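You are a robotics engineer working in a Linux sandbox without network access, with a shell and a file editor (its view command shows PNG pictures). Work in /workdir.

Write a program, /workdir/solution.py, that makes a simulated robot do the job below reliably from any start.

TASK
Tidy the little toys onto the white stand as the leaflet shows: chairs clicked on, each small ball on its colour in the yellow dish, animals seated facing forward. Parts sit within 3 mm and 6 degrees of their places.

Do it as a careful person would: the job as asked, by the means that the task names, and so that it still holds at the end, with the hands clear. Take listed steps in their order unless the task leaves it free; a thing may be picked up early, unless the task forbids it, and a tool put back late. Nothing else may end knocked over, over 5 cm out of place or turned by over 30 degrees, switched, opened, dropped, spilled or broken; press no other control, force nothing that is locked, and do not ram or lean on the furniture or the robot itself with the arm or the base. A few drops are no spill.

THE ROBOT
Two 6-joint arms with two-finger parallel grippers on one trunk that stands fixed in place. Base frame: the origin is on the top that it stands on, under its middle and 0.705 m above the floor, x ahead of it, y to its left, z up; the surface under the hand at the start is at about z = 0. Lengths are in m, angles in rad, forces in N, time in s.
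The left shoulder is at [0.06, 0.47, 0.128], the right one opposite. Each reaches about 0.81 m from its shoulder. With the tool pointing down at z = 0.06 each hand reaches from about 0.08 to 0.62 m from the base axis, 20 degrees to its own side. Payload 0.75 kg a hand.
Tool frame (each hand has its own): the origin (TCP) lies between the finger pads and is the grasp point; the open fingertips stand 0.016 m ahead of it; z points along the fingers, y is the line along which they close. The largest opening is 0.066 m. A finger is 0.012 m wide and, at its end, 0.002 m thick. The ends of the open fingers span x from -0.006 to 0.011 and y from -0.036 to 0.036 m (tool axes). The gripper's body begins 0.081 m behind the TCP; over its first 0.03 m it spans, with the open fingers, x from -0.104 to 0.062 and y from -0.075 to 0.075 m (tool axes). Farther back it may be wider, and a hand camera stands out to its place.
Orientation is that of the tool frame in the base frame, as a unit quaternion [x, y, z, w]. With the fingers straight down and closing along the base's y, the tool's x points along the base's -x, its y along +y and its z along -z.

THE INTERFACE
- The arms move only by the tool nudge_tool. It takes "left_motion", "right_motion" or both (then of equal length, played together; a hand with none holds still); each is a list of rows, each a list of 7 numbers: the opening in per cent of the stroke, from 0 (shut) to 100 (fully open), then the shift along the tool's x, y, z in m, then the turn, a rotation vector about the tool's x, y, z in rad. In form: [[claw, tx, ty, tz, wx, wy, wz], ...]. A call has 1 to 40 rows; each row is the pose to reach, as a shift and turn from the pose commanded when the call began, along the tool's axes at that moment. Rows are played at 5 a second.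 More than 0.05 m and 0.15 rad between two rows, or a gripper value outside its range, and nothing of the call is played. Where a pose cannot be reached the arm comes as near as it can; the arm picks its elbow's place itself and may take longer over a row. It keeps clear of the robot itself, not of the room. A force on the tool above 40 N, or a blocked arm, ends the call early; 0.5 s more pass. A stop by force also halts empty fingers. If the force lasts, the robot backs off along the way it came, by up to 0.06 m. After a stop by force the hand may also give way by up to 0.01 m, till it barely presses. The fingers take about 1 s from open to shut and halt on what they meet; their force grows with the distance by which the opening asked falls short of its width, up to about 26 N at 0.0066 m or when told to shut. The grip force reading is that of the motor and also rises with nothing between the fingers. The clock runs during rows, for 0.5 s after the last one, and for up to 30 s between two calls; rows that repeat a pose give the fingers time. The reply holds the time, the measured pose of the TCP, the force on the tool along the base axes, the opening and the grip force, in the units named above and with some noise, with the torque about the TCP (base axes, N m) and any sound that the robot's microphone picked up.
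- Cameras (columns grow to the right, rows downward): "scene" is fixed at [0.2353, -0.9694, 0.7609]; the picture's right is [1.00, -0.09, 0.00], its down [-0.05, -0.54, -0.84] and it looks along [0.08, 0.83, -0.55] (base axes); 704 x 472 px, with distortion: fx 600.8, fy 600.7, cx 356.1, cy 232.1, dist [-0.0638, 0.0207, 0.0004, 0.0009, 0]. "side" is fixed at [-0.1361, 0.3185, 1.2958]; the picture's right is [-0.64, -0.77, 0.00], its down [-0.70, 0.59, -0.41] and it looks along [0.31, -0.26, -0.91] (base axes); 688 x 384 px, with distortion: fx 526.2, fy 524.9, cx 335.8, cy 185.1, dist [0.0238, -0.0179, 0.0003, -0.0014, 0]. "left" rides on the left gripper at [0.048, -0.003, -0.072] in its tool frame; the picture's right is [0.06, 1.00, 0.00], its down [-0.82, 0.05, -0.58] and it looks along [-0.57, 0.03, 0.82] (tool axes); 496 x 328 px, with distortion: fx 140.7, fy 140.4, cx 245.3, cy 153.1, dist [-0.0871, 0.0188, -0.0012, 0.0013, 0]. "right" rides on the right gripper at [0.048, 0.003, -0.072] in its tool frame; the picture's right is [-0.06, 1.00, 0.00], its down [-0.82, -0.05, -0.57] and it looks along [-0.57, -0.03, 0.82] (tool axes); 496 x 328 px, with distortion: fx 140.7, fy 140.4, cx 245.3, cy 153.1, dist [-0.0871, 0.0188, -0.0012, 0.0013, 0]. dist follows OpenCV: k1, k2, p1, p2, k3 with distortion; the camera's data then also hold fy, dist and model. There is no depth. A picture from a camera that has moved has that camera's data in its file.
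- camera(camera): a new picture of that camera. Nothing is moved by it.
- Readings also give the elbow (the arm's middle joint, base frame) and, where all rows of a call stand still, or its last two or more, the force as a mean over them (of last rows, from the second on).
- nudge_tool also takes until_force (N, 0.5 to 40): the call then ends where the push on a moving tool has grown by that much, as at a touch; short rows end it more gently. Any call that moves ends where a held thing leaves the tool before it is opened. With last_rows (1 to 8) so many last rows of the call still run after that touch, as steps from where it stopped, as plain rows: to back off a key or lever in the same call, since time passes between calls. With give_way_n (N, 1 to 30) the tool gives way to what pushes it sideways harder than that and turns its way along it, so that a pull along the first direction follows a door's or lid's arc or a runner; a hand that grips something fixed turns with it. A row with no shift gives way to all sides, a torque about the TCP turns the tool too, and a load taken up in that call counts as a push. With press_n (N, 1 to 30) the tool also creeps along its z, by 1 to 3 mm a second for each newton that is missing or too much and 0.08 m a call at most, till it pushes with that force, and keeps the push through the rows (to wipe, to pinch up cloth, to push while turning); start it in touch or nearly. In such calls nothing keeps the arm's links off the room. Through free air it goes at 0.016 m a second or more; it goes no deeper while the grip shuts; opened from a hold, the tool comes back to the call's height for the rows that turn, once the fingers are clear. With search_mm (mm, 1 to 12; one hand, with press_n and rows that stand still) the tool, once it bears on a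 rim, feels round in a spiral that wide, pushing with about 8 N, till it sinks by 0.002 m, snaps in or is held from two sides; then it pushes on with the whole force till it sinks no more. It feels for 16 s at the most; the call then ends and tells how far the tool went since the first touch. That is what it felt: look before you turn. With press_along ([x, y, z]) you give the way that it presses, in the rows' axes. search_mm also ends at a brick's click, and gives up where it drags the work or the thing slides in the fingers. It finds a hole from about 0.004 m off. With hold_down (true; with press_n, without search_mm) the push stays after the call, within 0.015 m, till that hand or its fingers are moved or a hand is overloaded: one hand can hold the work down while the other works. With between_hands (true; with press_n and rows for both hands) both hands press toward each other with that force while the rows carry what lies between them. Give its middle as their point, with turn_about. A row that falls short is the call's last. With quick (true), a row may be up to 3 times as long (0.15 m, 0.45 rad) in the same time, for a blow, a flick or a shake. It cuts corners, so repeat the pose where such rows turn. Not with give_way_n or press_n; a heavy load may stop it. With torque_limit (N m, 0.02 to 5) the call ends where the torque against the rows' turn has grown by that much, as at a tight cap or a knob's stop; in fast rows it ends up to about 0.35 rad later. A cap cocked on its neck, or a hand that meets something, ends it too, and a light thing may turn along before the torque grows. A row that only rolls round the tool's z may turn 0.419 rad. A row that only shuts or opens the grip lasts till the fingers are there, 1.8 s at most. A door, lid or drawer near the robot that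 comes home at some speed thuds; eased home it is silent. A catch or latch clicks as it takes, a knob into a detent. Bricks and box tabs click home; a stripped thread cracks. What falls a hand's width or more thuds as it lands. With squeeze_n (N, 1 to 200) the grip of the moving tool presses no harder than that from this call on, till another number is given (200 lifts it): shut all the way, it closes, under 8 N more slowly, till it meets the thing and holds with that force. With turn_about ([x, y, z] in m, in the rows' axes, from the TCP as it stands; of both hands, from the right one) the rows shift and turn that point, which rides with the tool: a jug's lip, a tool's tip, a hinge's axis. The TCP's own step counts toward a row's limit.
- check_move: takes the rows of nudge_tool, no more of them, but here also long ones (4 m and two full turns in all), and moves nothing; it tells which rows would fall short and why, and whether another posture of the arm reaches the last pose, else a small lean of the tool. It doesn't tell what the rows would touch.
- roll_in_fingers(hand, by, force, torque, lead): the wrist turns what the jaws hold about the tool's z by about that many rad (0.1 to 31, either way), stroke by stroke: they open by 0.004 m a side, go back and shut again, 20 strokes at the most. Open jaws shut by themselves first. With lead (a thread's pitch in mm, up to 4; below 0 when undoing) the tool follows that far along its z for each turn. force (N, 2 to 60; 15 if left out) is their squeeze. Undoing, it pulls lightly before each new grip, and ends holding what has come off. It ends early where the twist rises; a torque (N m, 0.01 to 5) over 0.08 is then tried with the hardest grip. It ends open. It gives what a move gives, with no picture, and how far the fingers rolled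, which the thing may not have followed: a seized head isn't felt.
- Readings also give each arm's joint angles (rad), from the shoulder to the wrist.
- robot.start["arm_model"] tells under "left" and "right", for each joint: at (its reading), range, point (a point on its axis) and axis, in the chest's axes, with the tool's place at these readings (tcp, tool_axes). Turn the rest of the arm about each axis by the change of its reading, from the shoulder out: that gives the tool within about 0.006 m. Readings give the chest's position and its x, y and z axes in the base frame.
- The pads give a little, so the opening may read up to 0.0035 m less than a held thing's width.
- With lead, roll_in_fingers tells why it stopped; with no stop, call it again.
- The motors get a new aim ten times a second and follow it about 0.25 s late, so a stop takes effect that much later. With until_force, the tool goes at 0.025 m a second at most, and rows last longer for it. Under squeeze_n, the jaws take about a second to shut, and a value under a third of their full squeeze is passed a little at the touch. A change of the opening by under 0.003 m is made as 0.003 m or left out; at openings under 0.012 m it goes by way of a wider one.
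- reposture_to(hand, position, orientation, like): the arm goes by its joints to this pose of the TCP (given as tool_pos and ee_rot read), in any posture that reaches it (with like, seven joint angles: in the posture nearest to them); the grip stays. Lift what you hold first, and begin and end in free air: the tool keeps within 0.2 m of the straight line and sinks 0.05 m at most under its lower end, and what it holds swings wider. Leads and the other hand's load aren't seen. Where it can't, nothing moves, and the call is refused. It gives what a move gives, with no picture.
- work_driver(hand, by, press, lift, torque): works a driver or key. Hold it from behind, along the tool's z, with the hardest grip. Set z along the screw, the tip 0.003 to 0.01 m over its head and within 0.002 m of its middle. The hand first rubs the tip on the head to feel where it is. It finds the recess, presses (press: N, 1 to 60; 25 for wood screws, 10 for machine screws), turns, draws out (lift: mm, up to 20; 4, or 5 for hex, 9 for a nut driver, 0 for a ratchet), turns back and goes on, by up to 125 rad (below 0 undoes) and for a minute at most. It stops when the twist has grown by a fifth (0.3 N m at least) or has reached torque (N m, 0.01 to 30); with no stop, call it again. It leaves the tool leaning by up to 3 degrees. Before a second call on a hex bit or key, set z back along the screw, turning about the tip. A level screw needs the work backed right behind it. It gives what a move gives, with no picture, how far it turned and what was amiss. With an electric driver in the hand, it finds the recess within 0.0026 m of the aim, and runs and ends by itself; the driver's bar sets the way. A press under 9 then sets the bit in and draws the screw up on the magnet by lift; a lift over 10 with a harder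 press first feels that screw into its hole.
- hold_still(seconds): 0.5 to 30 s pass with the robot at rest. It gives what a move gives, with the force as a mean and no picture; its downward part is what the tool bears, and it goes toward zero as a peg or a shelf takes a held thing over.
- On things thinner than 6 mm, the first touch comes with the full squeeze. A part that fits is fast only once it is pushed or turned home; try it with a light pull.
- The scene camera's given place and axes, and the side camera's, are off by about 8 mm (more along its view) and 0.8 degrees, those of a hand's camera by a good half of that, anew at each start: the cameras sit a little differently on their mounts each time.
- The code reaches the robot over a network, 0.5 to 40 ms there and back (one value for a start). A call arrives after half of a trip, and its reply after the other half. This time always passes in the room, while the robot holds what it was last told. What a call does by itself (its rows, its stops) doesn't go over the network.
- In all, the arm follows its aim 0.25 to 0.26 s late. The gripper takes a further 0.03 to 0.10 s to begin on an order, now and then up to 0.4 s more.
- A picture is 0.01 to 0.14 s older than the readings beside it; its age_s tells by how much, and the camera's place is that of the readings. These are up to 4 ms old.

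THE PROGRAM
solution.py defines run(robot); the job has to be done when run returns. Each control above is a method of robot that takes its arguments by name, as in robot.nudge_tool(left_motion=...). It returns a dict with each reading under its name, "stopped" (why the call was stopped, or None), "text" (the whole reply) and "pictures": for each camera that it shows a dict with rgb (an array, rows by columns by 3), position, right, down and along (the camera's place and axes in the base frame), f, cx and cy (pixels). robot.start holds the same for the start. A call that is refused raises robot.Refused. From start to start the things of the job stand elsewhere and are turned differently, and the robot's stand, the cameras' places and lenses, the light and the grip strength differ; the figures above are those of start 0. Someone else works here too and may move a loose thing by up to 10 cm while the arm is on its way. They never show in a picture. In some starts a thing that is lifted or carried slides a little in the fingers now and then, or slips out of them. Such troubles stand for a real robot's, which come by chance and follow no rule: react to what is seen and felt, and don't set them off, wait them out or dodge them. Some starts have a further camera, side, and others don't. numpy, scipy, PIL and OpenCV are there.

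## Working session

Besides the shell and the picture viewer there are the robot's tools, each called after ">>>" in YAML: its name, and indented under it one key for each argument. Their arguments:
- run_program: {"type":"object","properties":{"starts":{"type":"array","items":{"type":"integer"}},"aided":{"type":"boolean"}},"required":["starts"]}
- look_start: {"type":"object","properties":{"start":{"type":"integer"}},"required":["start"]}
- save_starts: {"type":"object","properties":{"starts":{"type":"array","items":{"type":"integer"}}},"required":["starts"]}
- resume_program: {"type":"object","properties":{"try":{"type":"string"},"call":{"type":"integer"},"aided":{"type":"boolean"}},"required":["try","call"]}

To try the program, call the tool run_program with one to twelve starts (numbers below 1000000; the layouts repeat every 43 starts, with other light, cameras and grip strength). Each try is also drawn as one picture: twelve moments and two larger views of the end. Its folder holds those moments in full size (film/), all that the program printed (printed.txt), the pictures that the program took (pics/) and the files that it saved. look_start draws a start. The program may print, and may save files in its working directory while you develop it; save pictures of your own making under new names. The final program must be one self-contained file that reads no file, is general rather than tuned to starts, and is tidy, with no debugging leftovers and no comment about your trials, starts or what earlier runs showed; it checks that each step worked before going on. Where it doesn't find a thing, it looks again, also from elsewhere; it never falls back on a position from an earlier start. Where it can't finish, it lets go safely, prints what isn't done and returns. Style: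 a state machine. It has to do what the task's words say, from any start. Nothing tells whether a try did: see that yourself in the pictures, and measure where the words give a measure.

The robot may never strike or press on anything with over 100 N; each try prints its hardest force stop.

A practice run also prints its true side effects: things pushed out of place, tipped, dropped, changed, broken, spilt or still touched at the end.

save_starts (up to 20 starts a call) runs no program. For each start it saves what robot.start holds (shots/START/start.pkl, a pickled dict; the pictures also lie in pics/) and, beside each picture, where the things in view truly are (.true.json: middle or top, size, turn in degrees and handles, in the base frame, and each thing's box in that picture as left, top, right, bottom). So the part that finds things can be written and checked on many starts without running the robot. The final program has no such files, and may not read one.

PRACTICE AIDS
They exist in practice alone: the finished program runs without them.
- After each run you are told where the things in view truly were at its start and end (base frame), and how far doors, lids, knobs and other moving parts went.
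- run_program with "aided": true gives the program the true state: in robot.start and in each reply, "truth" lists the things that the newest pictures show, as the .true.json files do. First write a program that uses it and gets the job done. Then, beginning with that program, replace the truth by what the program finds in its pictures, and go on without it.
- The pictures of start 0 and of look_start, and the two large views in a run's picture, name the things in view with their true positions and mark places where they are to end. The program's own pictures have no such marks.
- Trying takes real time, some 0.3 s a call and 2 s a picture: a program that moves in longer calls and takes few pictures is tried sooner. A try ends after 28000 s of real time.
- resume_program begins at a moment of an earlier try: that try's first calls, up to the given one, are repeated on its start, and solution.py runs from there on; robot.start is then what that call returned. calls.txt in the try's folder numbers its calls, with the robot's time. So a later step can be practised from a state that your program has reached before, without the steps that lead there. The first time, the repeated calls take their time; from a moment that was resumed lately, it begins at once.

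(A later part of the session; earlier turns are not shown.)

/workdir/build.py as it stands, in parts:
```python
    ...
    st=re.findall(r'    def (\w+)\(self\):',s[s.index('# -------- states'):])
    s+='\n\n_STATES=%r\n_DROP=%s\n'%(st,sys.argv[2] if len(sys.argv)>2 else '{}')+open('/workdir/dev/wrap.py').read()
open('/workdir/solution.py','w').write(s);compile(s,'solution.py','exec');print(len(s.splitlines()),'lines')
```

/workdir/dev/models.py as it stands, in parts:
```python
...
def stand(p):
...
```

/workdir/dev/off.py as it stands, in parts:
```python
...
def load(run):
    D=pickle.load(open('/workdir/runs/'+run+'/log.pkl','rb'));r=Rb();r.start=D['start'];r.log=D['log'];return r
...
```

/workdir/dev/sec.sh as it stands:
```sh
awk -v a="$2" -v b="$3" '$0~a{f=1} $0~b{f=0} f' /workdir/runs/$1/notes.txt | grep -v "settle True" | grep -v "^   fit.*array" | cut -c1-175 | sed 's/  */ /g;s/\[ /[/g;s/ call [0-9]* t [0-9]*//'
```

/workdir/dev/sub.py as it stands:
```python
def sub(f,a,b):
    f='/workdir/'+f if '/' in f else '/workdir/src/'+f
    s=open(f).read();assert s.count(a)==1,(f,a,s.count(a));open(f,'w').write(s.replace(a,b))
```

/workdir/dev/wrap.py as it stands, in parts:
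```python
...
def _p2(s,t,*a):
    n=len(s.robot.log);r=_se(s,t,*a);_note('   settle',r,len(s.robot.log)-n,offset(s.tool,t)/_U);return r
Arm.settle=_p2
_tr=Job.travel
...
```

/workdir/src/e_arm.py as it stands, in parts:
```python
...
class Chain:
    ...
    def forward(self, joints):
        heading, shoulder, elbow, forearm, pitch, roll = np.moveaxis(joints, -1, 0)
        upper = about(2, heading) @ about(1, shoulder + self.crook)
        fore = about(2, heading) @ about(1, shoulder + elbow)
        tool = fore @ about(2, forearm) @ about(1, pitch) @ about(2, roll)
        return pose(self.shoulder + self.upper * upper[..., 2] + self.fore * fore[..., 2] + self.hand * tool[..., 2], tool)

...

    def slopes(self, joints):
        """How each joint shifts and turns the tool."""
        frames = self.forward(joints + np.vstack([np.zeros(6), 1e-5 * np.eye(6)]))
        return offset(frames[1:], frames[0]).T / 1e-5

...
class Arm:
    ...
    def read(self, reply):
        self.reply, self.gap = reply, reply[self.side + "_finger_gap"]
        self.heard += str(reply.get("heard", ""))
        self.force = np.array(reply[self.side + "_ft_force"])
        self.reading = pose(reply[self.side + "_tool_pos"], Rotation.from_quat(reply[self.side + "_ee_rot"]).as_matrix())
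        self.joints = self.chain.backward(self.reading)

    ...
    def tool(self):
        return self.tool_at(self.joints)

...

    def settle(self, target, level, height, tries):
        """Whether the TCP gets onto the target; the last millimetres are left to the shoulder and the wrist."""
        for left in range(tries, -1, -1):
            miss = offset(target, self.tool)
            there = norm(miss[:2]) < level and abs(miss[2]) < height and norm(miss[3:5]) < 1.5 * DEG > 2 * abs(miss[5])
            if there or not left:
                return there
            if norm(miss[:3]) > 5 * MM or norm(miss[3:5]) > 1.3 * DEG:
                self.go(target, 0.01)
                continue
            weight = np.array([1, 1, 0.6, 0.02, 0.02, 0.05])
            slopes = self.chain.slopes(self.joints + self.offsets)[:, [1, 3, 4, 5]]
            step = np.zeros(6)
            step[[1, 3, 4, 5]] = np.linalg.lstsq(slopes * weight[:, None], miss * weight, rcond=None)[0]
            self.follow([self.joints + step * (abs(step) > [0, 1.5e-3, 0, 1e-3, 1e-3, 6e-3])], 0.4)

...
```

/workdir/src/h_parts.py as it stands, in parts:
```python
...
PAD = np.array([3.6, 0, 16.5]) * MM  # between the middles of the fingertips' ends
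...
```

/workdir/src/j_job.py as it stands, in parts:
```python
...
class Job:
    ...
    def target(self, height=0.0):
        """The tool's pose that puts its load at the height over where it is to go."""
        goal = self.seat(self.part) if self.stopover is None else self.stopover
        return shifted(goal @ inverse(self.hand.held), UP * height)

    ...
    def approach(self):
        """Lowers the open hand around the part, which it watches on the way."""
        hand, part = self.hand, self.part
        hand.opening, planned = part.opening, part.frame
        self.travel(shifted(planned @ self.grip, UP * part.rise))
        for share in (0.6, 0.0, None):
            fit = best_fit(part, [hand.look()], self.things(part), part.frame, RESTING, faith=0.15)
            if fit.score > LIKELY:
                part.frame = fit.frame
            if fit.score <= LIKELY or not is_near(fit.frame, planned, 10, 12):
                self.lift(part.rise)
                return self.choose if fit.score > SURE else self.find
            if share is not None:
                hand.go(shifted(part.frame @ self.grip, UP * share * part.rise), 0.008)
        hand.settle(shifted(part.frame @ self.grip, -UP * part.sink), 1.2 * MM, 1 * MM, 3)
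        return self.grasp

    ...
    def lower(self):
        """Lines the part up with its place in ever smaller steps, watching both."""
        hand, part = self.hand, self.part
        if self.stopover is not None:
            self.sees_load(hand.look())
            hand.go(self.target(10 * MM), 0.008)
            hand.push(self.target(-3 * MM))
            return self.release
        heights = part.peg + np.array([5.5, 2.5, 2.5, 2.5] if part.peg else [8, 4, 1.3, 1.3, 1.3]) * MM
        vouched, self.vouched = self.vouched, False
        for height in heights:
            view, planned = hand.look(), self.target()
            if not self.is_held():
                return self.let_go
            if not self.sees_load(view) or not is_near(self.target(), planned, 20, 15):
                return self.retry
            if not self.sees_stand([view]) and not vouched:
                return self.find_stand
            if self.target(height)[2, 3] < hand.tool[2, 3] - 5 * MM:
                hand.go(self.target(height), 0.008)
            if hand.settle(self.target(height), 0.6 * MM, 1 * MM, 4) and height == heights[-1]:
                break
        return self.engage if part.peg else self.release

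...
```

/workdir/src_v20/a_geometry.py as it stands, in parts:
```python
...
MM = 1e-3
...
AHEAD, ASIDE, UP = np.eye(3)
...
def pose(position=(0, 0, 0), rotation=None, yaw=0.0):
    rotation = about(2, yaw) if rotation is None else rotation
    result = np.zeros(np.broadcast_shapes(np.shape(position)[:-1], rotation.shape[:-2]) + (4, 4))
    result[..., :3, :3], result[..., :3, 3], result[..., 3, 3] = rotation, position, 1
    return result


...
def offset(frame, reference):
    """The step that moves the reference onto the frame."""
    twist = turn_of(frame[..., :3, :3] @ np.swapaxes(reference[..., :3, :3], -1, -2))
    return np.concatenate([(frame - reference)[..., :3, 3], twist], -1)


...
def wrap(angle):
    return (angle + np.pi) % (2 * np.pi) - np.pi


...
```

```bash
cd /workdir && grep -n -A34 "PLAN dish" runs/023_start20/notes.txt | cut -c1-220 | head -50; echo; grep -n -A34 "PLAN dish" runs/023_start31/notes.txt | cut -c1-220 | head -50
```

```text
69:PLAN dish left call 112 t 277
70-   grip lean 0 head 110 stopover None
71-APPROACH dish left call 112 t 277
72-   fit dish sc 0.84 sup 0.93 n 429 [-0.   0.6  1.5 -0.7  0.1  0. ] 
73-   fit dish sc 0.83 sup 0.91 n 400 [-0.5  0.2  0.4 -0.2  0.1 -0. ] 
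74-   fit dish sc 0.82 sup 0.89 n 350 [ 0.   0.5 -0.5  0.4 -0.1  0.2] 
75-   settle True 0 [-0.3 -0.7  0.9 -0.5 -0.1 -0.4]
76-GRASP dish left call 119 t 293
77-   call 121 HEARD None STOPPED stopped in row 9 (left hand): the held thing left the tool; the commanded pose is now the measured one
78-RECOVER dish left call 121 t 298
79-CARRY dish left call 121 t 298
80-LET_GO dish left call 121 t 298
81-FIND dish left call 124 t 303
82-   fit dish sc 0.72 sup 0.86 n 761 (array([295.3, 369.3,   5.1]), 1) 
83-   fit dish sc 0.72 sup 0.86 n 756 (array([295.3, 369.3,   5.1]), 1) 
84-   fit dish sc 0.72 sup 0.85 n 757 (array([295.3, 369.3,   5.1]), 1) 
85-   fit dish sc 0.72 sup 0.85 n 758 (array([295.3, 369.3,   5.1]), 1) 
86-   fit dish sc 0.72 sup 0.85 n 756 (array([295.3, 369.3,   5.1]), 1) 
87-   fit dish sc 0.72 sup 0.86 n 758 (array([295.3, 369.3,   5.1]), 1) 
88-   fit dish sc 0.71 sup 0.85 n 754 (array([295.3, 369.3,   5.1]), 1) 
89-   found at [295.3 369.3   5.1] tilt 1 {'centre': [0.293, 0.372, 0.017], 'yaw': -67.0, 'tilt': 0}
90:PLAN dish left call 131 t 324
91-   grip lean 0 head 120 stopover None
92-APPROACH dish left call 131 t 324
93-   fit dish sc 0.84 sup 0.94 n 406 [-0.4  0.4  0.9 -0.7  0.1  0. ] 
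94-   fit dish sc 0.84 sup 0.92 n 394 [ 0.2 -0.1 -0.  -0.2 -0.1 -0.1] 
95-   fit dish sc 0.81 sup 0.87 n 338 [-0.4  0.2  0.   0.3 -0.   0.3] 
96-   settle True 2 [-1.2 -0.  -0.4  0.1  0.5 -0.1]
97-GRASP dish left call 140 t 363
98-   gap 26.2
99-CARRY dish left call 142 t 368
100-   fit dish sc 0.80 sup 0.86 n 323 [ 0.   0.4  0.4  0.3  0.1 -0. ] 
101-LOWER dish left call 144 t 378
102-   fit dish sc 0.80 sup 0.86 n 318 [ 0.  -0.  -0.1  0.1  0.2 -0.1] EST [-0.9  0.2 28.3 -0.6  1.4 -0.3] TRUE [-0.1  0.8 26.6] yaw 0 tilt 2
103-   settle True 1 [ 0.2  0.1 -0.7  0.3  0.1  0.1]
104-   fit dish sc 0.81 sup 0.87 n 330 [-0.   0.  -0.   0.   0.   0.1] EST [-0.1  0.2 20.   0.   0.3  0.1] TRUE [-0.5 -0.1 19.6] yaw 0 tilt 0
105-   settle True 2 [-0.3  0.5 -0.1  0.6  0.3  0.3]
106-ENGAGE dish left call 150 t 385
107-   push from [-0.3  0.5  8.4  0.6  0.3  0.3] to [-0.4  0.7 -1.6 -0.1  0.2  0.1] f [-1.5  2.3 -4.6]
108-PRESS dish left call 151 t 387
109-   push from [-0.4  0.7 11.7 -0.1  0.2  0.1] to [-0.5 -0.3  2.5 -0.   0.   0.3] f [ 3.3 -5.7  6.5]
110-RELEASE dish left call 152 t 389
111-   fit dish sc 0.85 sup 0.94 n 424  EST [-0.2 -0.4  0.1  0.1 -0.2  2.2] TRUE [-0.1  0.8 -0.4] yaw 2 tilt 0
112-   fit dish sc 0.85 sup 0.93 n 423  EST [ 0.3 -0.2  0.1 -0.1 -0.3  2.1] TRUE [-0.1  0.8 -0.4] yaw 2 tilt 0
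113-PLAN blue ball left call 156 t 394
114-   grip lean 0 head 30 stopover None
115-APPROACH blue ball right call 157 t 402
116-   fit blue ball sc 0.86 sup 0.93 n 37 [-0.2  0.5 -0.1  0.  -0.   0. ] 
117-   fit blue ball sc 0.85 sup 0.92 n 36 [ 0.2  0.7 -0.3  0.   0.   0. ] 
118-   fit blue ball sc 0.83 sup 0.92 n 34 [-0.1 -0.9  0.6 -0.  -0.  -0. ] 

58:PLAN dish left call 96 t 261
59-   grip lean 0 head 130 stopover None
60-APPROACH dish left call 96 t 261
61-   fit dish sc 0.82 sup 0.93 n 377 [-0.3  0.3 -0.2 -1.   0.3 -0.1] 
62-   fit dish sc 0.82 sup 0.91 n 373 [-0.1  0.   0.1 -0.1  0.1  0.1] 
63-   fit dish sc 0.82 sup 0.89 n 317 [-0.1  0.1 -0.   0.3  0.  -0. ] 
64-   settle True 1 [ 0.7 -0.4  0.1 -0.2 -0.5 -0.1]
65-GRASP dish left call 104 t 282
66-   gap 25.8
67-CARRY dish left call 106 t 288
68-   fit dish sc 0.78 sup 0.85 n 299 [-0.1  0.2 -0.   0.1 -0.2  0.2] 
69-   call 108 HEARD None STOPPED stopped in row 6 (left hand): the held thing left the tool; the commanded pose is now the measured one
70-RECOVER dish left call 108 t 291
71-CARRY dish left call 108 t 291
72-LET_GO dish left call 108 t 291
73-FIND dish left call 111 t 296
74-   fit dish sc 0.67 sup 0.81 n 647 (array([279.8, 365.4,   5.1]), 1) 
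75-   fit dish sc 0.67 sup 0.81 n 647 (array([279.8, 365.4,   5.1]), 1) 
76-   fit dish sc 0.67 sup 0.81 n 650 (array([279.8, 365.4,   5.1]), 1) 
77-   fit dish sc 0.67 sup 0.81 n 648 (array([279.8, 365.4,   5.1]), 1) 
78-   fit dish sc 0.67 sup 0.81 n 645 (array([279.8, 365.4,   5.1]), 1) 
79-   fit dish sc 0.67 sup 0.81 n 649 (array([279.8, 365.4,   5.1]), 1) 
80-   fit dish sc 0.58 sup 0.83 n 227 (array([280.3, 364.3,  51.8]), 178) 
81-   found at [279.8 365.4   5.1] tilt 1 {'centre': [0.291, 0.363, 0.017], 'yaw': -69.0, 'tilt': 0}
82:PLAN dish left call 118 t 316
83-   grip lean 0 head -30 stopover None
84-APPROACH dish left call 118 t 316
85-   fit dish sc 0.68 sup 0.79 n 332 [ 0.4  0.5  1.1 -0.1  0.2  0. ] 
86-   fit dish sc 0.65 sup 0.76 n 329 [-0.1 -0.1  0.5 -0.1 -0.   0. ] 
87-   fit dish sc 0.66 sup 0.78 n 329 [ 0.1 -0.2 -0.1 -0.6 -0.1 -0.1] 
88-   settle True 1 [ 0.3 -0.2  0.2  0.5  0.2 -0.2]
89-GRASP dish left call 125 t 353
90-   gap 26.4
91-CARRY dish left call 127 t 358
92-   fit dish sc 0.67 sup 0.80 n 356 [ 0.3  0.2 -0.2 -0.3 -0.3 -0.1] 
93-LOWER dish left call 129 t 366
94-   fit dish sc 0.69 sup 0.77 n 332 [ 0.  -0.2  0.1  0.1 -0.1  0. ] EST [-0.4 -0.2 34.3 -0.8 -0.2  0.3] TRUE [-0.7 -0.5 32.6] yaw 0 tilt 1
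95-   settle True 1 [ 0.   0.2 -0.5  0.2  0.2  0.2]
96-   fit dish sc 0.68 sup 0.76 n 326 [-0. -0. -0.  0. -0. -0.] EST [ 0.  -0.3 20.3 -0.3 -0.1  0.1] TRUE [-0.7 -0.5 19.6] yaw 0 tilt 1
97-   settle True 2 [-0.2 -0.5  0.7  0.5  0.4 -0.1]
98-ENGAGE dish left call 135 t 374
99-   push from [-0.2 -0.5  9.2  0.5  0.4 -0.1] to [-0.2 -0.   0.2 -0.1  0.1 -0.1] f [ 0.1 -0.8 -0.5]
100-PRESS dish left call 136 t 376
101-   push from [-0.2 -0.  13.5 -0.1  0.1 -0.1] to [ 0.1 -0.   3.2 -0.3 -0.  -0.1] f [ 3.  -4.1  3.3]
102-RELEASE dish left call 137 t 378
103-   fit dish sc 0.72 sup 0.80 n 348  EST [-0.2  0.3 -1.  -0.  -0.1 -0.4] TRUE [-0.7 -0.5 -0.4] yaw 0 tilt 0
104-   fit dish sc 0.72 sup 0.79 n 347  EST [-0.2 -0.2 -0.4 -0.1  0.1 -0.2] TRUE [-0.7 -0.5 -0.4] yaw 0 tilt 0
105-PLAN blue ball left call 141 t 383
106-   grip lean 30 head -70 stopover None
107-APPROACH blue ball left call 141 t 383
```

```bash
cd /workdir && cat dev/rep.py; cat dev/e12.py; ls runs/023_start29; python - <<'E'
import pickle
d=pickle.load(open('/workdir/runs/023_start29/log.pkl','rb'))
print(d['log'][-1][2].keys())
for n,k,r in d['log'][::-1]:
    if r.get('truth'):
        for t in r['truth']:
            if t['name'] in('white toy stand','little white rabbit','little blue chair'):print(t)
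        break
E
```

```text
import sys,glob,re
for d in sorted(glob.glob('/workdir/runs/%s_*'%sys.argv[1]),key=lambda d:int(d.split('start')[-1])):
    t=open(d+'/notes.txt').read();L=t.split('\n');out=[]
    for l in L:
        m=re.match(r'FINAL (.*) tries (\d+) (\w+) (?:TRUE \[(.*)\](?: yaw (\S+) tilt (\S+))?)?',l)
        if m:
            v=[float(x) for x in (m[4] or '99 99 99').split()];e=sum(x*x for x in v)**.5
            out.append('%s%s %.1f%s%s'%(''.join(w[0] for w in m[1].split()) if ' ' in m[1] else m[1][:4],'' if m[2]=='1' else 'x'+m[2],e,'/%s'%m[5] if m[5] and abs(float(m[5]))>1 else '',('' if m[3]=='True' else ' NOT')+(' tilt'+m[6] if m[6] and float(m[6])>1 else '')))
    print(d.split('/')[-1],' | '.join(out),[l[7:] for l in L if l.startswith('EVENTS')][0],[l[4:] for l in L if l.startswith('END')][0],'stops',t.count('STOPPED stopped'),'reach',t.count('REACH'),'TRACEBACK'*('Traceback' in t))
import re,glob,sys,pickle,numpy as np
np.set_printoptions(precision=1,suppress=True,linewidth=200)
V=lambda s:np.array(s.split(),float)
rows=[]
for d in sorted(sum([glob.glob('/workdir/runs/%s_*'%a) for a in sys.argv[1:]],[])):
    t=open(d+'/notes.txt').read()
    yaw=None
    for f in glob.glob(d+'/log.pkl'):
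        D=pickle.load(open(f,'rb'));yaw=[x['yaw'] for x in D['start']['truth'] if 'stand' in x['name']][0]*np.pi/180
    R=np.array([[np.cos(yaw),np.sin(yaw)],[-np.sin(yaw),np.cos(yaw)]])
    for m in re.finditer(r'EST \[([^\]]*)\] TRUE \[([^\]]*)\].*\n   settle (\w+) (\d+) \[([^\]]*)\]\nPRESS (rabbit|bear) (\w+).*\n   push from \[([^\]]*)\] to \[([^\]]*)\].*\nRELEASE.*\n(?:.*\n){0,2}?.*EST \[([^\]]*)\] TRUE \[([^\]]*)\].*\n(?!   fit)',t):
        e0,t0,a,b,e,tr=[V(m[i]) for i in(1,2,8,9,10,11)]
        lean=re.findall(r'grip lean (\d+) head (\S+)',t[:m.start()])[-1]
        print(d[-11:],m[6][:4],m[7][0],lean,'bias',e0[:3]-t0,'pre',R@a[:2],round(a[2]-1.5,1),'post',R@b[:2],round(b[2]-1.5,1),'est',e[:2],'true',tr[:2])
        rows.append([*(R@a[:2]),*(R@b[:2]),*e[:2],*tr[:2],*(e0[:2]-t0[:2])])
r=np.array(rows);rms=lambda x:np.sqrt((x**2).sum(1).mean()).round(2)
print(len(r),'pre',rms(r[:,:2]),'post',rms(r[:,2:4]),'est',rms(r[:,4:6]),'true',rms(r[:,6:8]),'est-post',rms(r[:,4:6]-r[:,2:4]),'true-est',rms(r[:,6:8]-r[:,4:6]),'true-post',rms(r[:,6:8]-r[:,2:4]),'true-post+bias',rms(r[:,6:8]-r[:,2:4]+r[:,8:]),'mean',r.mean(0))
calls.txt
film
film.png
log.pkl
notes.txt
pics
printed.txt
solution.py
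dict_keys(['stopped', 'text', 'clock', 'left_tool_pos', 'left_ee_rot', 'left_ft_force', 'left_moment', 'left_finger_gap', 'left_grip_force', 'left_joint angles', 'left_elbow', 'right_tool_pos', 'right_ee_rot', 'right_ft_force', 'right_moment', 'right_finger_gap', 'right_grip_force', 'right_joint angles', 'right_elbow', "left joints allow a turn about the tool's z of", 'chest position', 'chest axes', 'truth', 'pictures'])
{'name': 'white toy stand', 'centre': [0.364, 0.076, 0.022], 'size': [0.16, 0.21, 0.043], 'yaw': 90.0, 'tilt': 0, 'foot_top_z': [0.0, 0.043]}
{'name': 'little white rabbit', 'centre': [0.303, 0.121, 0.097], 'size': [0.044, 0.044, 0.095], 'yaw': 89.0, 'tilt': 0, 'foot_top_z': [0.049, 0.144]}
{'name': 'little blue chair', 'centre': [0.298, 0.119, 0.05], 'size': [0.056, 0.056, 0.046], 'yaw': 89.0, 'tilt': 0, 'foot_top_z': [0.027, 0.073]}
```

```bash
cd /workdir && cat > dev/e14.py <<'E'
"""Animal errors against a stand pose refined from all the rounded truths."""
import re,glob,sys,pickle,numpy as np
from scipy.optimize import least_squares
np.set_printoptions(precision=1,suppress=True,linewidth=200)
V=lambda s:np.array(s.split(),float)
rows=[]
for d in sorted(sum([glob.glob('/workdir/runs/%s_*'%a) for a in sys.argv[1:]],[])):
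    t=open(d+'/notes.txt').read();D=pickle.load(open(d+'/log.pkl','rb'));T={}
    for n,k,r in D['log']:
        for x in r.get('truth',[]):T[x['name']]=x
    c=lambda n:np.array(T[n]['centre'][:2])*1e3
    def R(a):return np.array([[np.cos(a),-np.sin(a)],[np.sin(a),np.cos(a)]])
    P={'white toy stand':(0,0),'little red chair':(-42,66),'little blue chair':(42,66),'little yellow dish':(0,-38)}
    y0=np.radians(T['white toy stand']['yaw'])
    f=lambda u:np.r_[np.concatenate([(u[:2]+R(u[2])@p-c(n))/(0.29 if 'stand' in n else 0.35) for n,p in P.items()]),np.degrees(u[2]-y0)/0.29]
    u=least_squares(f,np.r_[c('white toy stand'),y0]).x
    for nm,full,x in(('rabbit','little white rabbit',42),('bear','little brown bear',-42)):
        e=R(u[2]).T@(c(full)-u[:2])-(x,62.25)
        m=re.findall(r'fit %s sc (\S+) .*EST \[([^\]]*)\]'%nm,t)
        i=t.rfind('RELEASE '+nm);pre=re.findall(r'settle \w+ \d+ \[([^\]]*)\]',t[:i])[-1]
        rel=re.findall(r'fit %s sc (\S+) .*EST \[([^\]]*)\]'%nm,t[i:].split('\nPLAN')[0].split('\nREVIEW')[0])[-1]
        lean=re.findall(r'grip lean (\d+) head (\S+)',t[:i])[-1];side=t[i:].split()[2]
        rev=V(m[-1][1]);rl=V(rel[1]);p=R(u[2]).T@V(pre)[:2]
        print('%-12s %-6s %-5s %-14s pre %-12s rel %-12s rev %-12s true %-12s |%.1f|'%(d.split('/')[-1],nm,side,lean,p,rl[:2],rev[:2],e,np.hypot(*e)))
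        rows.append([nm=='bear',*p,*rl[:2],*rev[:2],*e])
r=np.array(rows);rms=lambda x:np.sqrt((x**2).sum(1).mean()).round(2)
np.set_printoptions(precision=2)
for b in(0,1):
    q=r[r[:,0]==b][:,1:];print('bear' if b else 'rabbit',len(q),'mean',q.mean(0),'true',rms(q[:,6:]),'true-pre',rms(q[:,6:]-q[:,:2]),'true-rel',rms(q[:,6:]-q[:,2:4]),'true-rev',rms(q[:,6:]-q[:,4:6]),'rel-pre',rms(q[:,2:4]-q[:,:2]),'rel-rev',rms(q[:,2:4]-q[:,4:6]))
E
python dev/e14.py 023; python dev/e14.py 020 | tail -2
```

```text
023_start18  rabbit right ('24', '-70')  pre [-0.6 -0.1]  rel [0.  0.6]    rev [0.5 0. ]    true [ 0.5 -1.2]  |1.2|
023_start18  bear   right ('36', '140')  pre [-0.1 -0.1]  rel [ 0. -0.]    rev [-0.4  0.9]  true [-0.1 -0.8]  |0.8|
023_start19  rabbit left  ('30', '60')   pre [ 0.3 -0. ]  rel [0.7 1.1]    rev [0.5 1.1]    true [0.5 1.5]    |1.6|
023_start19  bear   right ('24', '-100') pre [0.  0.4]    rel [0.4 1.2]    rev [0.2 0.4]    true [1.2 0.6]    |1.3|
023_start20  rabbit right ('24', '-80')  pre [0.1 0.2]    rel [ 0.6 -0.3]  rev [ 0.5 -0.4]  true [ 0.7 -0.9]  |1.1|
023_start20  bear   right ('36', '-70')  pre [0.  0.5]    rel [0.2 1.1]    rev [0.4 1.9]    true [0.1 0.9]    |0.9|
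023_start21  rabbit right ('36', '-140') pre [0.1 0.1]    rel [-1.   0.7]  rev [-0.4  0.8]  true [-0.6  0.4]  |0.8|
023_start21  bear   right ('0', '100')   pre [ 0.4 -0.1]  rel [-0.1  0.6]  rev [-0.1  1.1]  true [-0.7  0.7]  |1.0|
023_start22  rabbit left  ('18', '-120') pre [0.  0.1]    rel [-0.8  0.2]  rev [-0.3  0.3]  true [-0.3 -0.2]  |0.4|
023_start22  bear   left  ('0', '90')    pre [-0.1 -0.5]  rel [-1.4  0.4]  rev [-1.1  0.9]  true [-1.4 -0. ]  |1.4|
023_start24  rabbit left  ('18', '-90')  pre [-0.3 -0.4]  rel [-0.1 -0.4]  rev [-0.1 -1.1]  true [-0.3 -1.6]  |1.6|
023_start24  bear   left  ('0', '80')    pre [ 0.1 -0.1]  rel [0.1 0.4]    rev [0.2 1.1]    true [ 0.3 -0.3]  |0.5|
023_start26  rabbit left  ('18', '80')   pre [0.  0.2]    rel [-0.   0.9]  rev [-0.   1.2]  true [0.  0.6]    |0.6|
023_start26  bear   left  ('0', '100')   pre [0.5 0.3]    rel [-0.9  0. ]  rev [-0.6  0.2]  true [-1.  -0.6]  |1.2|
023_start28  rabbit left  ('0', '80')    pre [0.2 0.3]    rel [-0.1  0.5]  rev [0.2 0.9]    true [0.4 0.7]    |0.8|
023_start28  bear   left  ('0', '100')   pre [-0.1 -0.1]  rel [-0.  -0.3]  rev [ 0.2 -0.1]  true [0.1 0.2]    |0.2|
023_start29  rabbit right ('30', '130')  pre [ 0.5 -0.3]  rel [ 0.9 -0.2]  rev [ 1.5 -0.5]  true [ 2.3 -1. ]  |2.5|
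023_start29  bear   right ('18', '-130') pre [-0.3 -0. ]  rel [-0.8  0.4]  rev [-0.6  0.3]  true [-0.7 -0.5]  |0.8|
023_start31  rabbit right ('0', '100')   pre [-0.4  0.4]  rel [0.9 0.7]    rev [0.9 0.8]    true [1.1 1.1]    |1.5|
023_start31  bear   right ('6', '80')    pre [-0.1 -0.6]  rel [0.5 0.9]    rev [0.7 1.4]    true [0.7 0.8]    |1.1|
023_start32  rabbit right ('30', '130')  pre [0.3 0.3]    rel [ 0.3 -0.1]  rev [ 0.8 -1. ]  true [ 1.2 -1.2]  |1.7|
023_start32  bear   right ('6', '110')   pre [-0.2 -0.1]  rel [-1.   0.4]  rev [-1.2  0.9]  true [-1.5  0.6]  |1.6|
023_start6   rabbit left  ('12', '-100') pre [-0.  -0.1]  rel [0.  0.1]    rev [ 0.2 -0.2]  true [ 0.1 -0.8]  |0.8|
023_start6   bear   right ('12', '80')   pre [-0.1 -0.5]  rel [0.8 0.6]    rev [0.8 1. ]    true [0.3 0.1]    |0.4|
rabbit 12 mean [ 0.    0.06  0.12  0.32  0.36  0.16  0.47 -0.21] true 1.36 true-pre 1.27 true-rel 1.0 true-rev 0.62 rel-pre 0.82 rel-rev 0.56
bear 12 mean [ 0.01 -0.07 -0.18  0.48 -0.12  0.83 -0.21  0.13] true 1.01 true-pre 1.11 true-rel 0.65 true-rev 0.98 rel-pre 1.02 rel-rev 0.61
rabbit 12 mean [ 0.1   0.01 -0.02  0.11  0.38  0.23 -0.04 -0.36] true 1.37 true-pre 1.49 true-rel 0.86 true-rev 1.07 rel-pre 1.16 rel-rev 0.91
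bear 12 mean [ 0.03 -0.04  0.53  0.37  0.38  0.89  0.22  0.2 ] true 1.35 true-pre 1.31 true-rel 0.75 true-rev 1.19 rel-pre 1.23 rel-rev 0.98
```

```bash
cd /workdir && for s in 22 24 26 28 6; do echo == $s; awk '/PLAN bear/{f=1} /REVIEW/{f=0} f' runs/023_start$s/notes.txt | grep -E "grip lean|RELEASE|EST|settle|gap|LOWER" | awk '{a[NR]=$0} END{for(i=1;i<=NR;i++){ if(a[i]~/grip lean|gap/||a[i]~/RELEASE/||a[i+1]~/RELEASE/||a[i+2]~/RELEASE/||a[i-2]~/RELEASE/) print a[i]}}' | cut -c1-190 | sed 's/  */ /g;s/\[ /[/g'; done
```

```text
== 22
 grip lean 30 head -60 stopover None
 gap 33.5
 fit bear sc 0.67 sup 0.78 n 87 [0.5 -0.7 0. -0.6 -0.4 -0.2] EST [1.1 0.4 1.6 0.3 -0.7 -0.2] TRUE [0.1 -0.8 -0.4] yaw 0 tilt 3
 settle True 0 [0.3 -0.3 0.1 -0.7 -0.3 -0.3]
RELEASE bear right call 261 t 586
 fit bear sc 0.65 sup 0.78 n 63 EST [2.7 0.3 -0. 0. 0. -0.3] TRUE [2.1 -0.8 -0.4] yaw 0 tilt 0
 grip lean 0 head 90 stopover None
 gap 35.4
 fit bear sc 0.70 sup 0.83 n 158 [0.1 -0.1 0. -0. -0.1 -0. ] EST [-1.3 -0.3 4. 0.1 0.7 -0.1] TRUE [-0.9 -0.7 2.6] yaw 0 tilt 1
 settle True 4 [-0.5 0.1 0.5 0.9 -0.2 0. ]
RELEASE bear left call 293 t 647
 fit bear sc 0.73 sup 0.88 n 117 EST [-1.4 0.4 0.2 -0.3 0.1 0.5] TRUE [-1.8 0.3 -0.4] yaw 0 tilt 0
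== 24
 grip lean 36 head 140 stopover None
 gap 32.0
 fit bear sc 0.71 sup 0.87 n 201 [0. -0. 0. -0. -0.1 -0.1] EST [1.1 -0.3 4.7 -0.3 -0.7 -0. ] TRUE [-0.3 -0.7 3.6] yaw 1 tilt 1
 settle True 2 [-0.2 0.1 0. -1. 0.4 0.2]
RELEASE bear right call 283 t 642
 fit bear sc 0.74 sup 0.88 n 169 EST [1.8 -0.7 0.4 -0.3 0.1 0.8] TRUE [0.8 -1.5 -0.4] yaw 1 tilt 0
 grip lean 0 head 90 stopover None
 gap 35.4
 fit bear sc 0.68 sup 0.81 n 166 [-0. -0. -0.1 0. 0. -0. ] EST [-0.2 0.1 4.3 -0. 0.3 0.1] TRUE [-0.3 -0.7 3.6] yaw 0 tilt 1
 settle True 4 [0. 0.5 -0.6 0.9 0.1 -0.2]
RELEASE bear left call 312 t 695
 fit bear sc 0.71 sup 0.85 n 110 EST [-1.7 0.2 0.3 0. 0. -0.7] TRUE [-2.3 -1. -0.4] yaw 0 tilt 0
 grip lean 0 head 80 stopover None
 gap 35.0
 fit bear sc 0.72 sup 0.85 n 167 [0. -0. -0.1 -0. 0. 0.1] EST [1.1 1.3 2. 0.1 -0.4 0. ] TRUE [0.5 0.5 0.6] yaw 0 tilt 1
 settle True 2 [-0.1 -0.1 0.6 -0.2 0.2 -0.1]
RELEASE bear left call 346 t 744
 fit bear sc 0.72 sup 0.87 n 111 EST [0.1 0.4 0. -0.1 0. -0.4] TRUE [-0.3 -0.7 -0.4] yaw 0 tilt 0
== 26
 grip lean 30 head -60 stopover None
 gap 33.5
 fit bear sc 0.65 sup 0.76 n 93 [-0.4 0.5 0.2 0.4 0.3 0.2] EST [0.1 -0.7 3.2 -0.6 0.1 0.5] TRUE [0.1 -0.8 1.6] yaw 0 tilt 2
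 settle True 1 [0.5 0.1 -0.3 0.1 0.7 0.1]
RELEASE bear right call 261 t 579
 fit bear sc 0.69 sup 0.81 n 77 EST [2. -0.3 0.2 0.1 0. 0.2] TRUE [2.1 -0.8 -0.4] yaw 0 tilt 0
 grip lean 0 head 100 stopover None
 gap 34.9
 fit bear sc 0.69 sup 0.84 n 166 [-0. -0.1 -0. -0.1 0. 0.1] EST [-0.8 -0.5 3.7 -0.2 0.7 0.3] TRUE [0.1 -0.8 2.6] yaw 0 tilt 1
 settle True 1 [0.3 -0.5 0.3 0.8 0.2 0.2]
RELEASE bear left call 286 t 628
 fit bear sc 0.68 sup 0.84 n 111 EST [-0.9 0. 0. 0.1 -0. -0. ] TRUE [-0.9 -0.7 -0.4] yaw 0 tilt 0
== 28
 grip lean 24 head -90 stopover None
 gap 35.5
 fit bear sc 0.66 sup 0.74 n 81 [0.2 0.2 0.2 0.2 -0.3 -0.3] EST [0.6 0. 3.6 0.2 -0.4 -0.2] TRUE [1.5 -0.5 2.6] yaw 0 tilt 1
 settle True 2 [0.5 -0.3 0.8 -0.1 -0.5 -0.1]
RELEASE bear right call 261 t 584
 fit bear sc 0.68 sup 0.78 n 61 EST [1.9 0.2 -0. 0. -0. -0.2] TRUE [2.4 0.5 -0.4] yaw 0 tilt 0
 grip lean 0 head 100 stopover None
 gap 34.9
 fit bear sc 0.70 sup 0.82 n 175 [-0.1 -0. -0.1 -0.1 0.1 0.3] EST [-0.2 0.7 4. 0.8 0.4 0.4] TRUE [0.4 0.4 2.6] yaw 0 tilt 1
 settle True 3 [-0.1 -0.1 -0.6 -0. -0.2 -0.1]
RELEASE bear left call 287 t 632
 fit bear sc 0.67 sup 0.84 n 109 EST [-0. -0.3 0.1 -0.1 -0.1 -0.4] TRUE [0.4 0.4 -0.4] yaw -1 tilt 0
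== 6
 grip lean 12 head 80 stopover None
 gap 35.1
 fit bear sc 0.67 sup 0.78 n 123 [0.2 -0.1 0.2 -0.1 -0.1 0.4] EST [0.7 0.8 2.4 0.7 -0.5 0.5] TRUE [0.3 0.2 0.6] yaw 0 tilt 1
 settle True 1 [0.3 -0.5 0.5 -1.1 0.6 -0.4]
RELEASE bear right call 282 t 640
 fit bear sc 0.68 sup 0.81 n 88 EST [0.3 1.9 0.1 -0.5 0.1 -0.4] TRUE [0.6 2.1 -0.4] yaw -1 tilt 0
 grip lean 12 head 80 stopover None
 gap 35.1
 fit bear sc 0.66 sup 0.77 n 119 [0.2 -0. 0.6 -0.1 -0. -0. ] EST [-0.7 0.4 4.3 0.5 0. 0.2] TRUE [-0.7 0.3 2.6] yaw 0 tilt 1
 settle True 1 [-0. 0.5 0.7 -0.7 0.2 -0.1]
RELEASE bear right call 307 t 677
 fit bear sc 0.64 sup 0.79 n 86 EST [0.8 0.6 0. -0.1 0. -0.2] TRUE [0.3 0.2 -0.4] yaw 0 tilt 0
```

```bash
cd /workdir && ls shots | head -50 | tr '\n' ' '; ls shots/0 shots/0/pics start0 start0/pics; python - <<'E'
import json,glob
f=sorted(glob.glob('/workdir/shots/0/pics/*scene*.true.json'))[0]
d=json.load(open(f))
print(type(d), d.keys() if isinstance(d,dict) else len(d))
for x in (d if isinstance(d,list) else d.get('things',[])):
    if any(k in x['name'] for k in('stand','bear','rabbit','chair','leaflet')):print(x)
E
cat m_leaf.py | head -60
```

```text
0 1 10 11 12 13 14 15 16 17 18 19 2 20 21 22 23 24 25 26 27 28 29 3 30 31 32 33 34 35 36 37 38 39 4 40 41 42 43 44 45 5 6 7 8 9 shots/0:
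pics
start.pkl

shots/0/pics:
000_left.json
000_left.png
000_left.true.json
000_right.json
000_right.png
000_right.true.json
000_scene.json
000_scene.png
000_scene.true.json
000_side.json
000_side.png
000_side.true.json

start0:
pics

start0/pics:
000_left.json
000_left.png
000_right.json
000_right.png
000_scene.json
000_scene.png
000_side.json
000_side.png
<class 'dict'> dict_keys(['time_s', 'things'])
{'name': 'white toy stand', 'centre': [0.303, 0.039, 0.022], 'size': [0.16, 0.21, 0.043], 'yaw': -79.0, 'tilt': 0, 'foot_top_z': [0.0, 0.043], 'box': [284, 239, 400, 306]}
{'name': 'little brown bear', 'centre': [0.405, -0.203, 0.042], 'size': [0.044, 0.044, 0.074], 'yaw': -75.0, 'tilt': 0, 'foot_top_z': [0.005, 0.079], 'box': [393, 314, 420, 360]}
{'name': 'little white rabbit', 'centre': [0.42, -0.131, 0.052], 'size': [0.044, 0.044, 0.095], 'yaw': 66.0, 'tilt': 0, 'foot_top_z': [0.005, 0.1], 'box': [397, 281, 422, 325]}
{'name': 'little red chair', 'centre': [0.294, 0.211, 0.028], 'size': [0.056, 0.056, 0.046], 'yaw': -81.0, 'tilt': 0, 'foot_top_z': [0.005, 0.051], 'box': [319, 207, 343, 236]}
{'name': 'little blue chair', 'centre': [0.206, 0.216, 0.028], 'size': [0.056, 0.056, 0.046], 'yaw': -113.0, 'tilt': 0, 'foot_top_z': [0.005, 0.051], 'box': [281, 209, 306, 237]}
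import sys;sys.path.insert(0,'/workdir/dev')
from calib import *
from scipy.optimize import minimize
O=load_run('runs/011_start11')
R=.25;g=np.mgrid[-40:40:R,-40:40:R];XY=np.stack([g[1],g[0]],-1).reshape(-1,2)*MM
def top(shape):
    eye=np.array([0,0,20.]);d,f=shape.cast(eye,unit(np.c_[XY,0*XY[:,0]]-eye));return (20-d).reshape(g[0].shape),np.where(f<0,-1,shape.colours[f//FACES]).reshape(g[0].shape)
def lines(z):
    z=np.maximum(z,-.03).astype('f');return ((cv2.dilate(z,np.ones((3,3)))-cv2.erode(z,np.ones((3,3))))>.005).astype('f')
cz,cc=top(chair_shape('blue'));res=[]
for k,cen in((-1,[(224,101),(271,99)]),(-2,[(229,131),(271,129)]),(-3,[(229,111),(267,109)])):
  o=O[k];rgb=o['pic']['rgb'].astype('f');s0=norm(np.subtract(*cen))/84
  for c,sh in zip(cen,(animal_shape('white',RABBIT),animal_shape('brown',BEAR))):
    az,ac=top(sh);layers=np.stack([ac>=0,ac==BLACK,(ac==ANY)|(ac==COLOUR['pink']),lines(az)],-1).astype('f');cl=lines(cz)
    v,u=np.mgrid[-22:23,-22:23];m=np.hypot(u,v)<33*s0;u,v=u[m].astype('f'),v[m].astype('f');Y=rgb[(v+c[1]).astype(int),(u+c[0]).astype(int)]
    def r(x,show=False):
        L=cv2.warpAffine(layers,np.array([[1,0,x[9]/R],[0,1,x[8]/R]]),layers.shape[:2]);a=L[...,0]
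        B=np.dstack([(cc>=0)*(1-a),cl*(1-a),L]).astype('f');B=cv2.GaussianBlur(B,(0,0),x[10]/R)
        w=1+.01*(x[6]*u+x[7]*v);X=(-(1+.1*x[0])*u+.1*x[1]*v)/w/s0+x[2];Yy=(.1*x[3]*u+(1+.1*x[4])*v)/w/s0+x[5]
        from scipy.ndimage import map_coordinates
        A=np.stack([map_coordinates(B[...,j],[(Yy+40)/R,(X+40)/R],order=1,mode='nearest') for j in range(6)]+[1+0*u,u,v],1)
        return np.r_[(A@np.linalg.lstsq(A,Y,rcond=None)[0]-Y).ravel(),(x[1]-x[3])*5,(x[6:8]-[0,pv])*300]
    pv=-.25
    s=least_squares(r,np.r_[np.zeros(8),-2,0,1.5],diff_step=None,x_scale=1,jac=lambda x:np.stack([(r(x+.06*e)-r(x-.06*e))/.12 for e in np.eye(11)],1),max_nfev=25)
    print(k,'rms %.1f'%np.sqrt(np.mean(s.fun**2)),np.array2string(s.x,precision=2))
```

View /workdir/runs/023_start29/film.png

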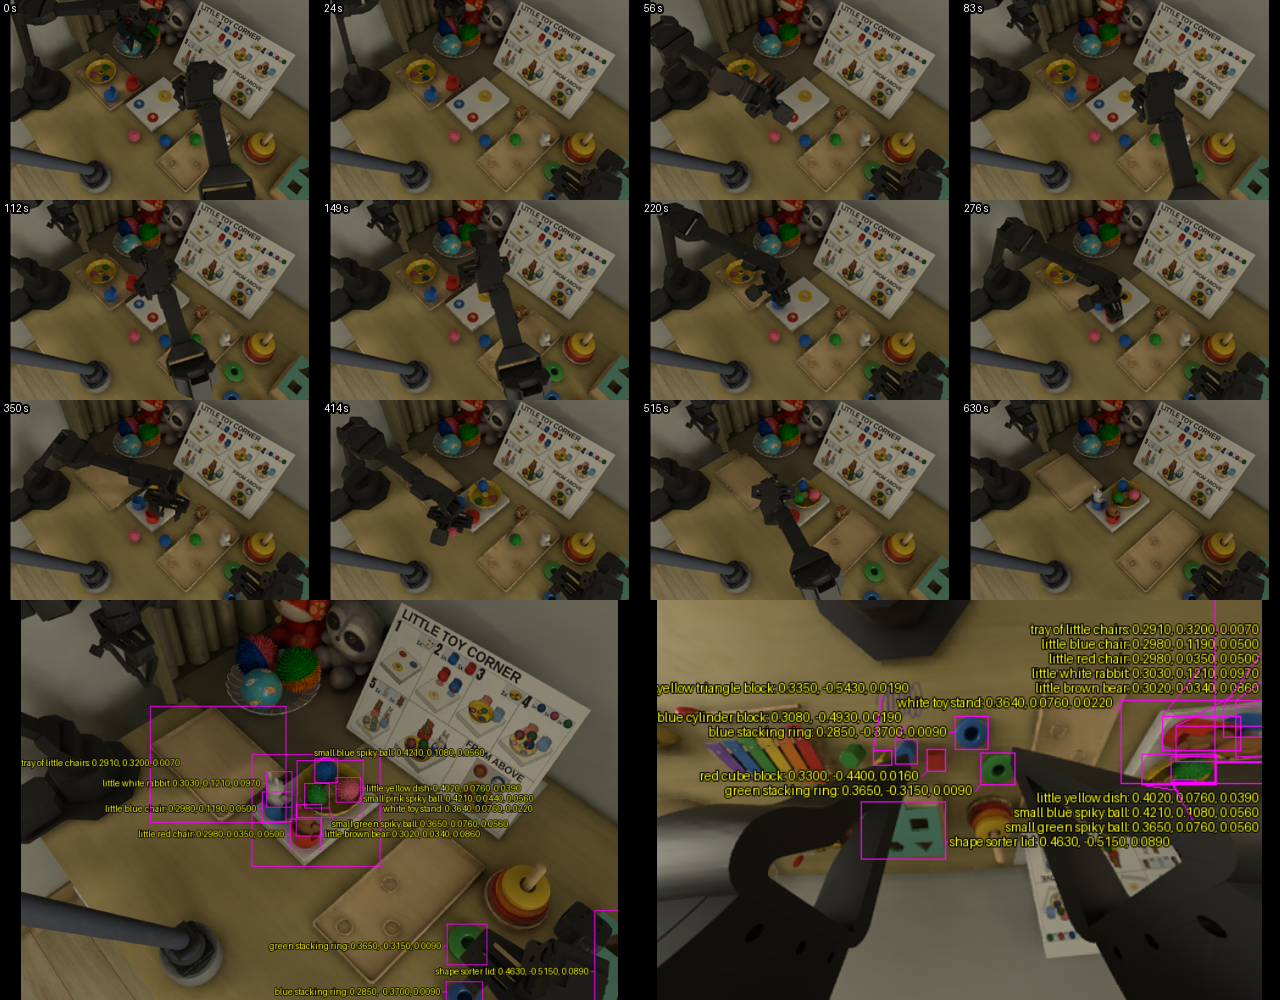

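```bash
cd /workdir && OMP_NUM_THREADS=1 timeout 500 python m_leaf.py 2>&1 | tail; ls runs/011_start11/pics | tail -5; ls v | head -40
```

```text
-1 rms 7.8 [ 0.04  1.16 -1.66  0.8  -0.31 -0.09 -0.01 -0.34 -3.69  0.36  1.55]
-1 rms 5.0 [-0.06 -0.32 -1.46  0.45 -0.4   2.12  0.01 -0.22 -3.72  0.32  1.31]
-2 rms 8.8 [ 0.05  1.06 -0.96  0.66  0.47 -0.19 -0.01 -0.35 -3.65  0.38  1.72]
-2 rms 5.6 [-0.12 -0.43 -0.32  0.55  0.32  0.78  0.03 -0.28 -4.06  0.46  1.45]
-3 rms 8.7 [ 0.04  1.15 -1.74  0.94 -0.07 -2.43 -0.05 -0.29 -3.7   0.43  1.79]
-3 rms 5.3 [-0.06 -0.03 -1.86  0.75 -0.08 -0.04 -0.   -0.24 -3.77  0.39  1.56]
015_right.png
018_right.json
018_right.png
020_right.json
020_right.png
018_start1.png
018_start2.png
a.png
b.png
bear.png
bear.txt
c.png
o3.png
o8.png
p.png
q.png
rabbit.png
rabbit.txt
```

```bash
cd /workdir && cat > dev/e15.py <<'E'
import re,glob,sys,pickle,numpy as np
V=lambda s:np.array(s.split(),float)
rows=[]
for d in sorted(glob.glob('/workdir/runs/023_*')):
    t=open(d+'/notes.txt').read();yaw=np.radians([x['yaw'] for x in pickle.load(open(d+'/log.pkl','rb'))['start']['truth'] if 'stand' in x['name']][0])
    R=np.array([[np.cos(yaw),np.sin(yaw)],[-np.sin(yaw),np.cos(yaw)]])
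    for m in re.finditer(r'   settle \w+ \d+ \[([^\]]*)\]\nRELEASE (rabbit|bear).*\n(?:   stand.*\n)?.*EST.*\n(?:   stand.*\n)?.*EST \[([^\]]*)\] TRUE \[([^\]]*)\]',t):
        s,e,tr=V(m[1]),V(m[3]),V(m[4]);foot=s[:3]+np.cross(np.radians(s[3:]),[0,0,-60])
        rows.append([*(R@s[:2]),*(R@foot[:2]),*e[:2],*tr[:2]])
r=np.array(rows);rms=lambda x:np.sqrt((x**2).sum(1).mean()).round(2)
print(len(r),'est',rms(r[:,4:6]),'est-tcp',rms(r[:,4:6]-r[:,:2]),'est-foot',rms(r[:,4:6]-r[:,2:4]),'true',rms(r[:,6:]),'true-tcp',rms(r[:,6:]-r[:,:2]),'true-foot',rms(r[:,6:]-r[:,2:4]))
E
python dev/e15.py; bash dev/sec.sh 023_start24 SURVEY "PLAN red" | head -50
```

```text
30 est 1.27 est-tcp 1.21 est-foot 0.79 true 1.55 true-tcp 1.47 true-foot 1.12
SURVEY
 sightings [8, 7] [1.3 1.4 1.6 1.7 1.8 2. 2.4 3.1 3.2 3.2 3.5 4. 4.2 4.4 4.4]
 missing []
PLAN blue chair right
 grip lean 0 head -70 stopover None
APPROACH blue chair left
 MOVED 49 little blue chair [0.236, 0.245, 0.028] [0.253, 0.27, 0.028] -108.0 0
 fit blue chair sc 0.07 sup 0.18 n 8 [0.1 1.9 2.1 -0.3 0. 37.6] 
FIND blue chair left
 found at [255.3 267.4 5.9] tilt 1 {'centre': [0.253, 0.27, 0.028], 'yaw': -108.0, 'tilt': 0}
PLAN blue chair left
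 grip lean 0 head 140 stopover None
APPROACH blue chair left
 fit blue chair sc 0.88 sup 0.94 n 127 [0.1 0.6 0.6 -0.2 -0.1 -0. ] 
 fit blue chair sc 0.91 sup 0.96 n 159 [0. 0.2 -0.3 -0.3 -0. 0.1] 
 fit blue chair sc 0.92 sup 0.97 n 196 [0. -0.2 0.2 -0.1 0.3 0.4] 
GRASP blue chair left
 gap 54.7
CARRY blue chair left
 fit blue chair sc 0.92 sup 0.97 n 180 [-0. 0.2 -0.2 0.1 0.1 -0.4] 
LOWER blue chair left
 fit blue chair sc 0.91 sup 0.96 n 170 [-0. 0.1 -0.1 0.2 0.4 0.3] EST [-1.2 -0.1 42. -0.9 0.8 0.5] TRUE [0.1 0.3 39.6] yaw 0 tilt 1
 settle False 4 [-1.2 0.9 -0.3 0.1 0.3 -0.1]
 fit blue chair sc 0.90 sup 0.96 n 180 [-0. 0. 0. -0.2 0.1 0.1] EST [-0.7 -1.6 16. -0.4 -0.1 0.1] TRUE [-0.5 -1.8 15.6] yaw 0 tilt 0
ENGAGE blue chair left
 push from [0.2 0.2 8.7 0.3 0.1 0.2] to [0. 1.3 -2.1 -0. -0.1 -0.1] f [-3.7 3.6 -2. ]
PRESS blue chair left
 call 78 HEARD snap STOPPED None
 push from [0. 1.3 6.6 -0. -0.1 -0.1] to [0.4 1.1 3.5 -0.4 -0.1 -0.2] f [3.1 -3.6 4.8]
RELEASE blue chair left
 fit blue chair sc 0.85 sup 0.91 n 126 EST [-0.4 0.7 -0.2 0.3 0.2 -1. ] TRUE [-0.9 0.1 -0.4] yaw -1 tilt 0
```

```bash
cd /workdir && cp -r src src_v23 && cat dev/sub.py && python - <<'E'
import sys;sys.path.insert(0,'dev')
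from sub import sub
sub('src/e_arm.py','''    def slopes(self, joints):
        """How each joint shifts and turns the tool."""
        frames = self.forward(joints + np.vstack([np.zeros(6), 1e-5 * np.eye(6)]))
''','''    def slopes(self, joints, rider):
        """How each joint shifts and turns a pose that rides with the tool."""
        frames = self.forward(joints + np.vstack([np.zeros(6), 1e-5 * np.eye(6)])) @ rider
''')
sub('src/e_arm.py','''    def settle(self, target, level, height, tries):
        """Whether the TCP gets onto the target; the last millimetres are left to the shoulder and the wrist."""
        for left in range(tries, -1, -1):
            miss = offset(target, self.tool)
''','''    def settle(self, target, rider, level, tries):
        """Whether a pose that rides with the tool gets to where the tool's target would put it, within the level miss.

        The last millimetres are left to the shoulder and the wrist.
        """
        for left in range(tries, -1, -1):
            miss = offset(target @ rider, self.tool @ rider)
''')
sub('src/e_arm.py','abs(miss[2]) < height and','abs(miss[2]) < MM and')
sub('src/e_arm.py','self.chain.slopes(self.joints + self.offsets)','self.chain.slopes(self.joints + self.offsets, rider)')
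sub('src/j_job.py','-UP * part.sink), 1.2 * MM, 1 * MM, 3)','-UP * part.sink), pose(PAD), 1.2 * MM, 3)')
sub('src/j_job.py','hand.settle(self.target(height), 0.6 * MM, 1 * MM, 4)','hand.settle(self.target(height), hand.held, 0.6 * MM, 4)')
sub('dev/wrap.py','offset(s.tool,t)/_U);return r\nArm.settle','offset(s.tool@a[0],t@a[0])/_U);return r\nArm.settle')
E
python build.py dev
```

```text
def sub(f,a,b):
    f='/workdir/'+f if '/' in f else '/workdir/src/'+f
    s=open(f).read();assert s.count(a)==1,(f,a,s.count(a));open(f,'w').write(s.replace(a,b))
1757 lines
```

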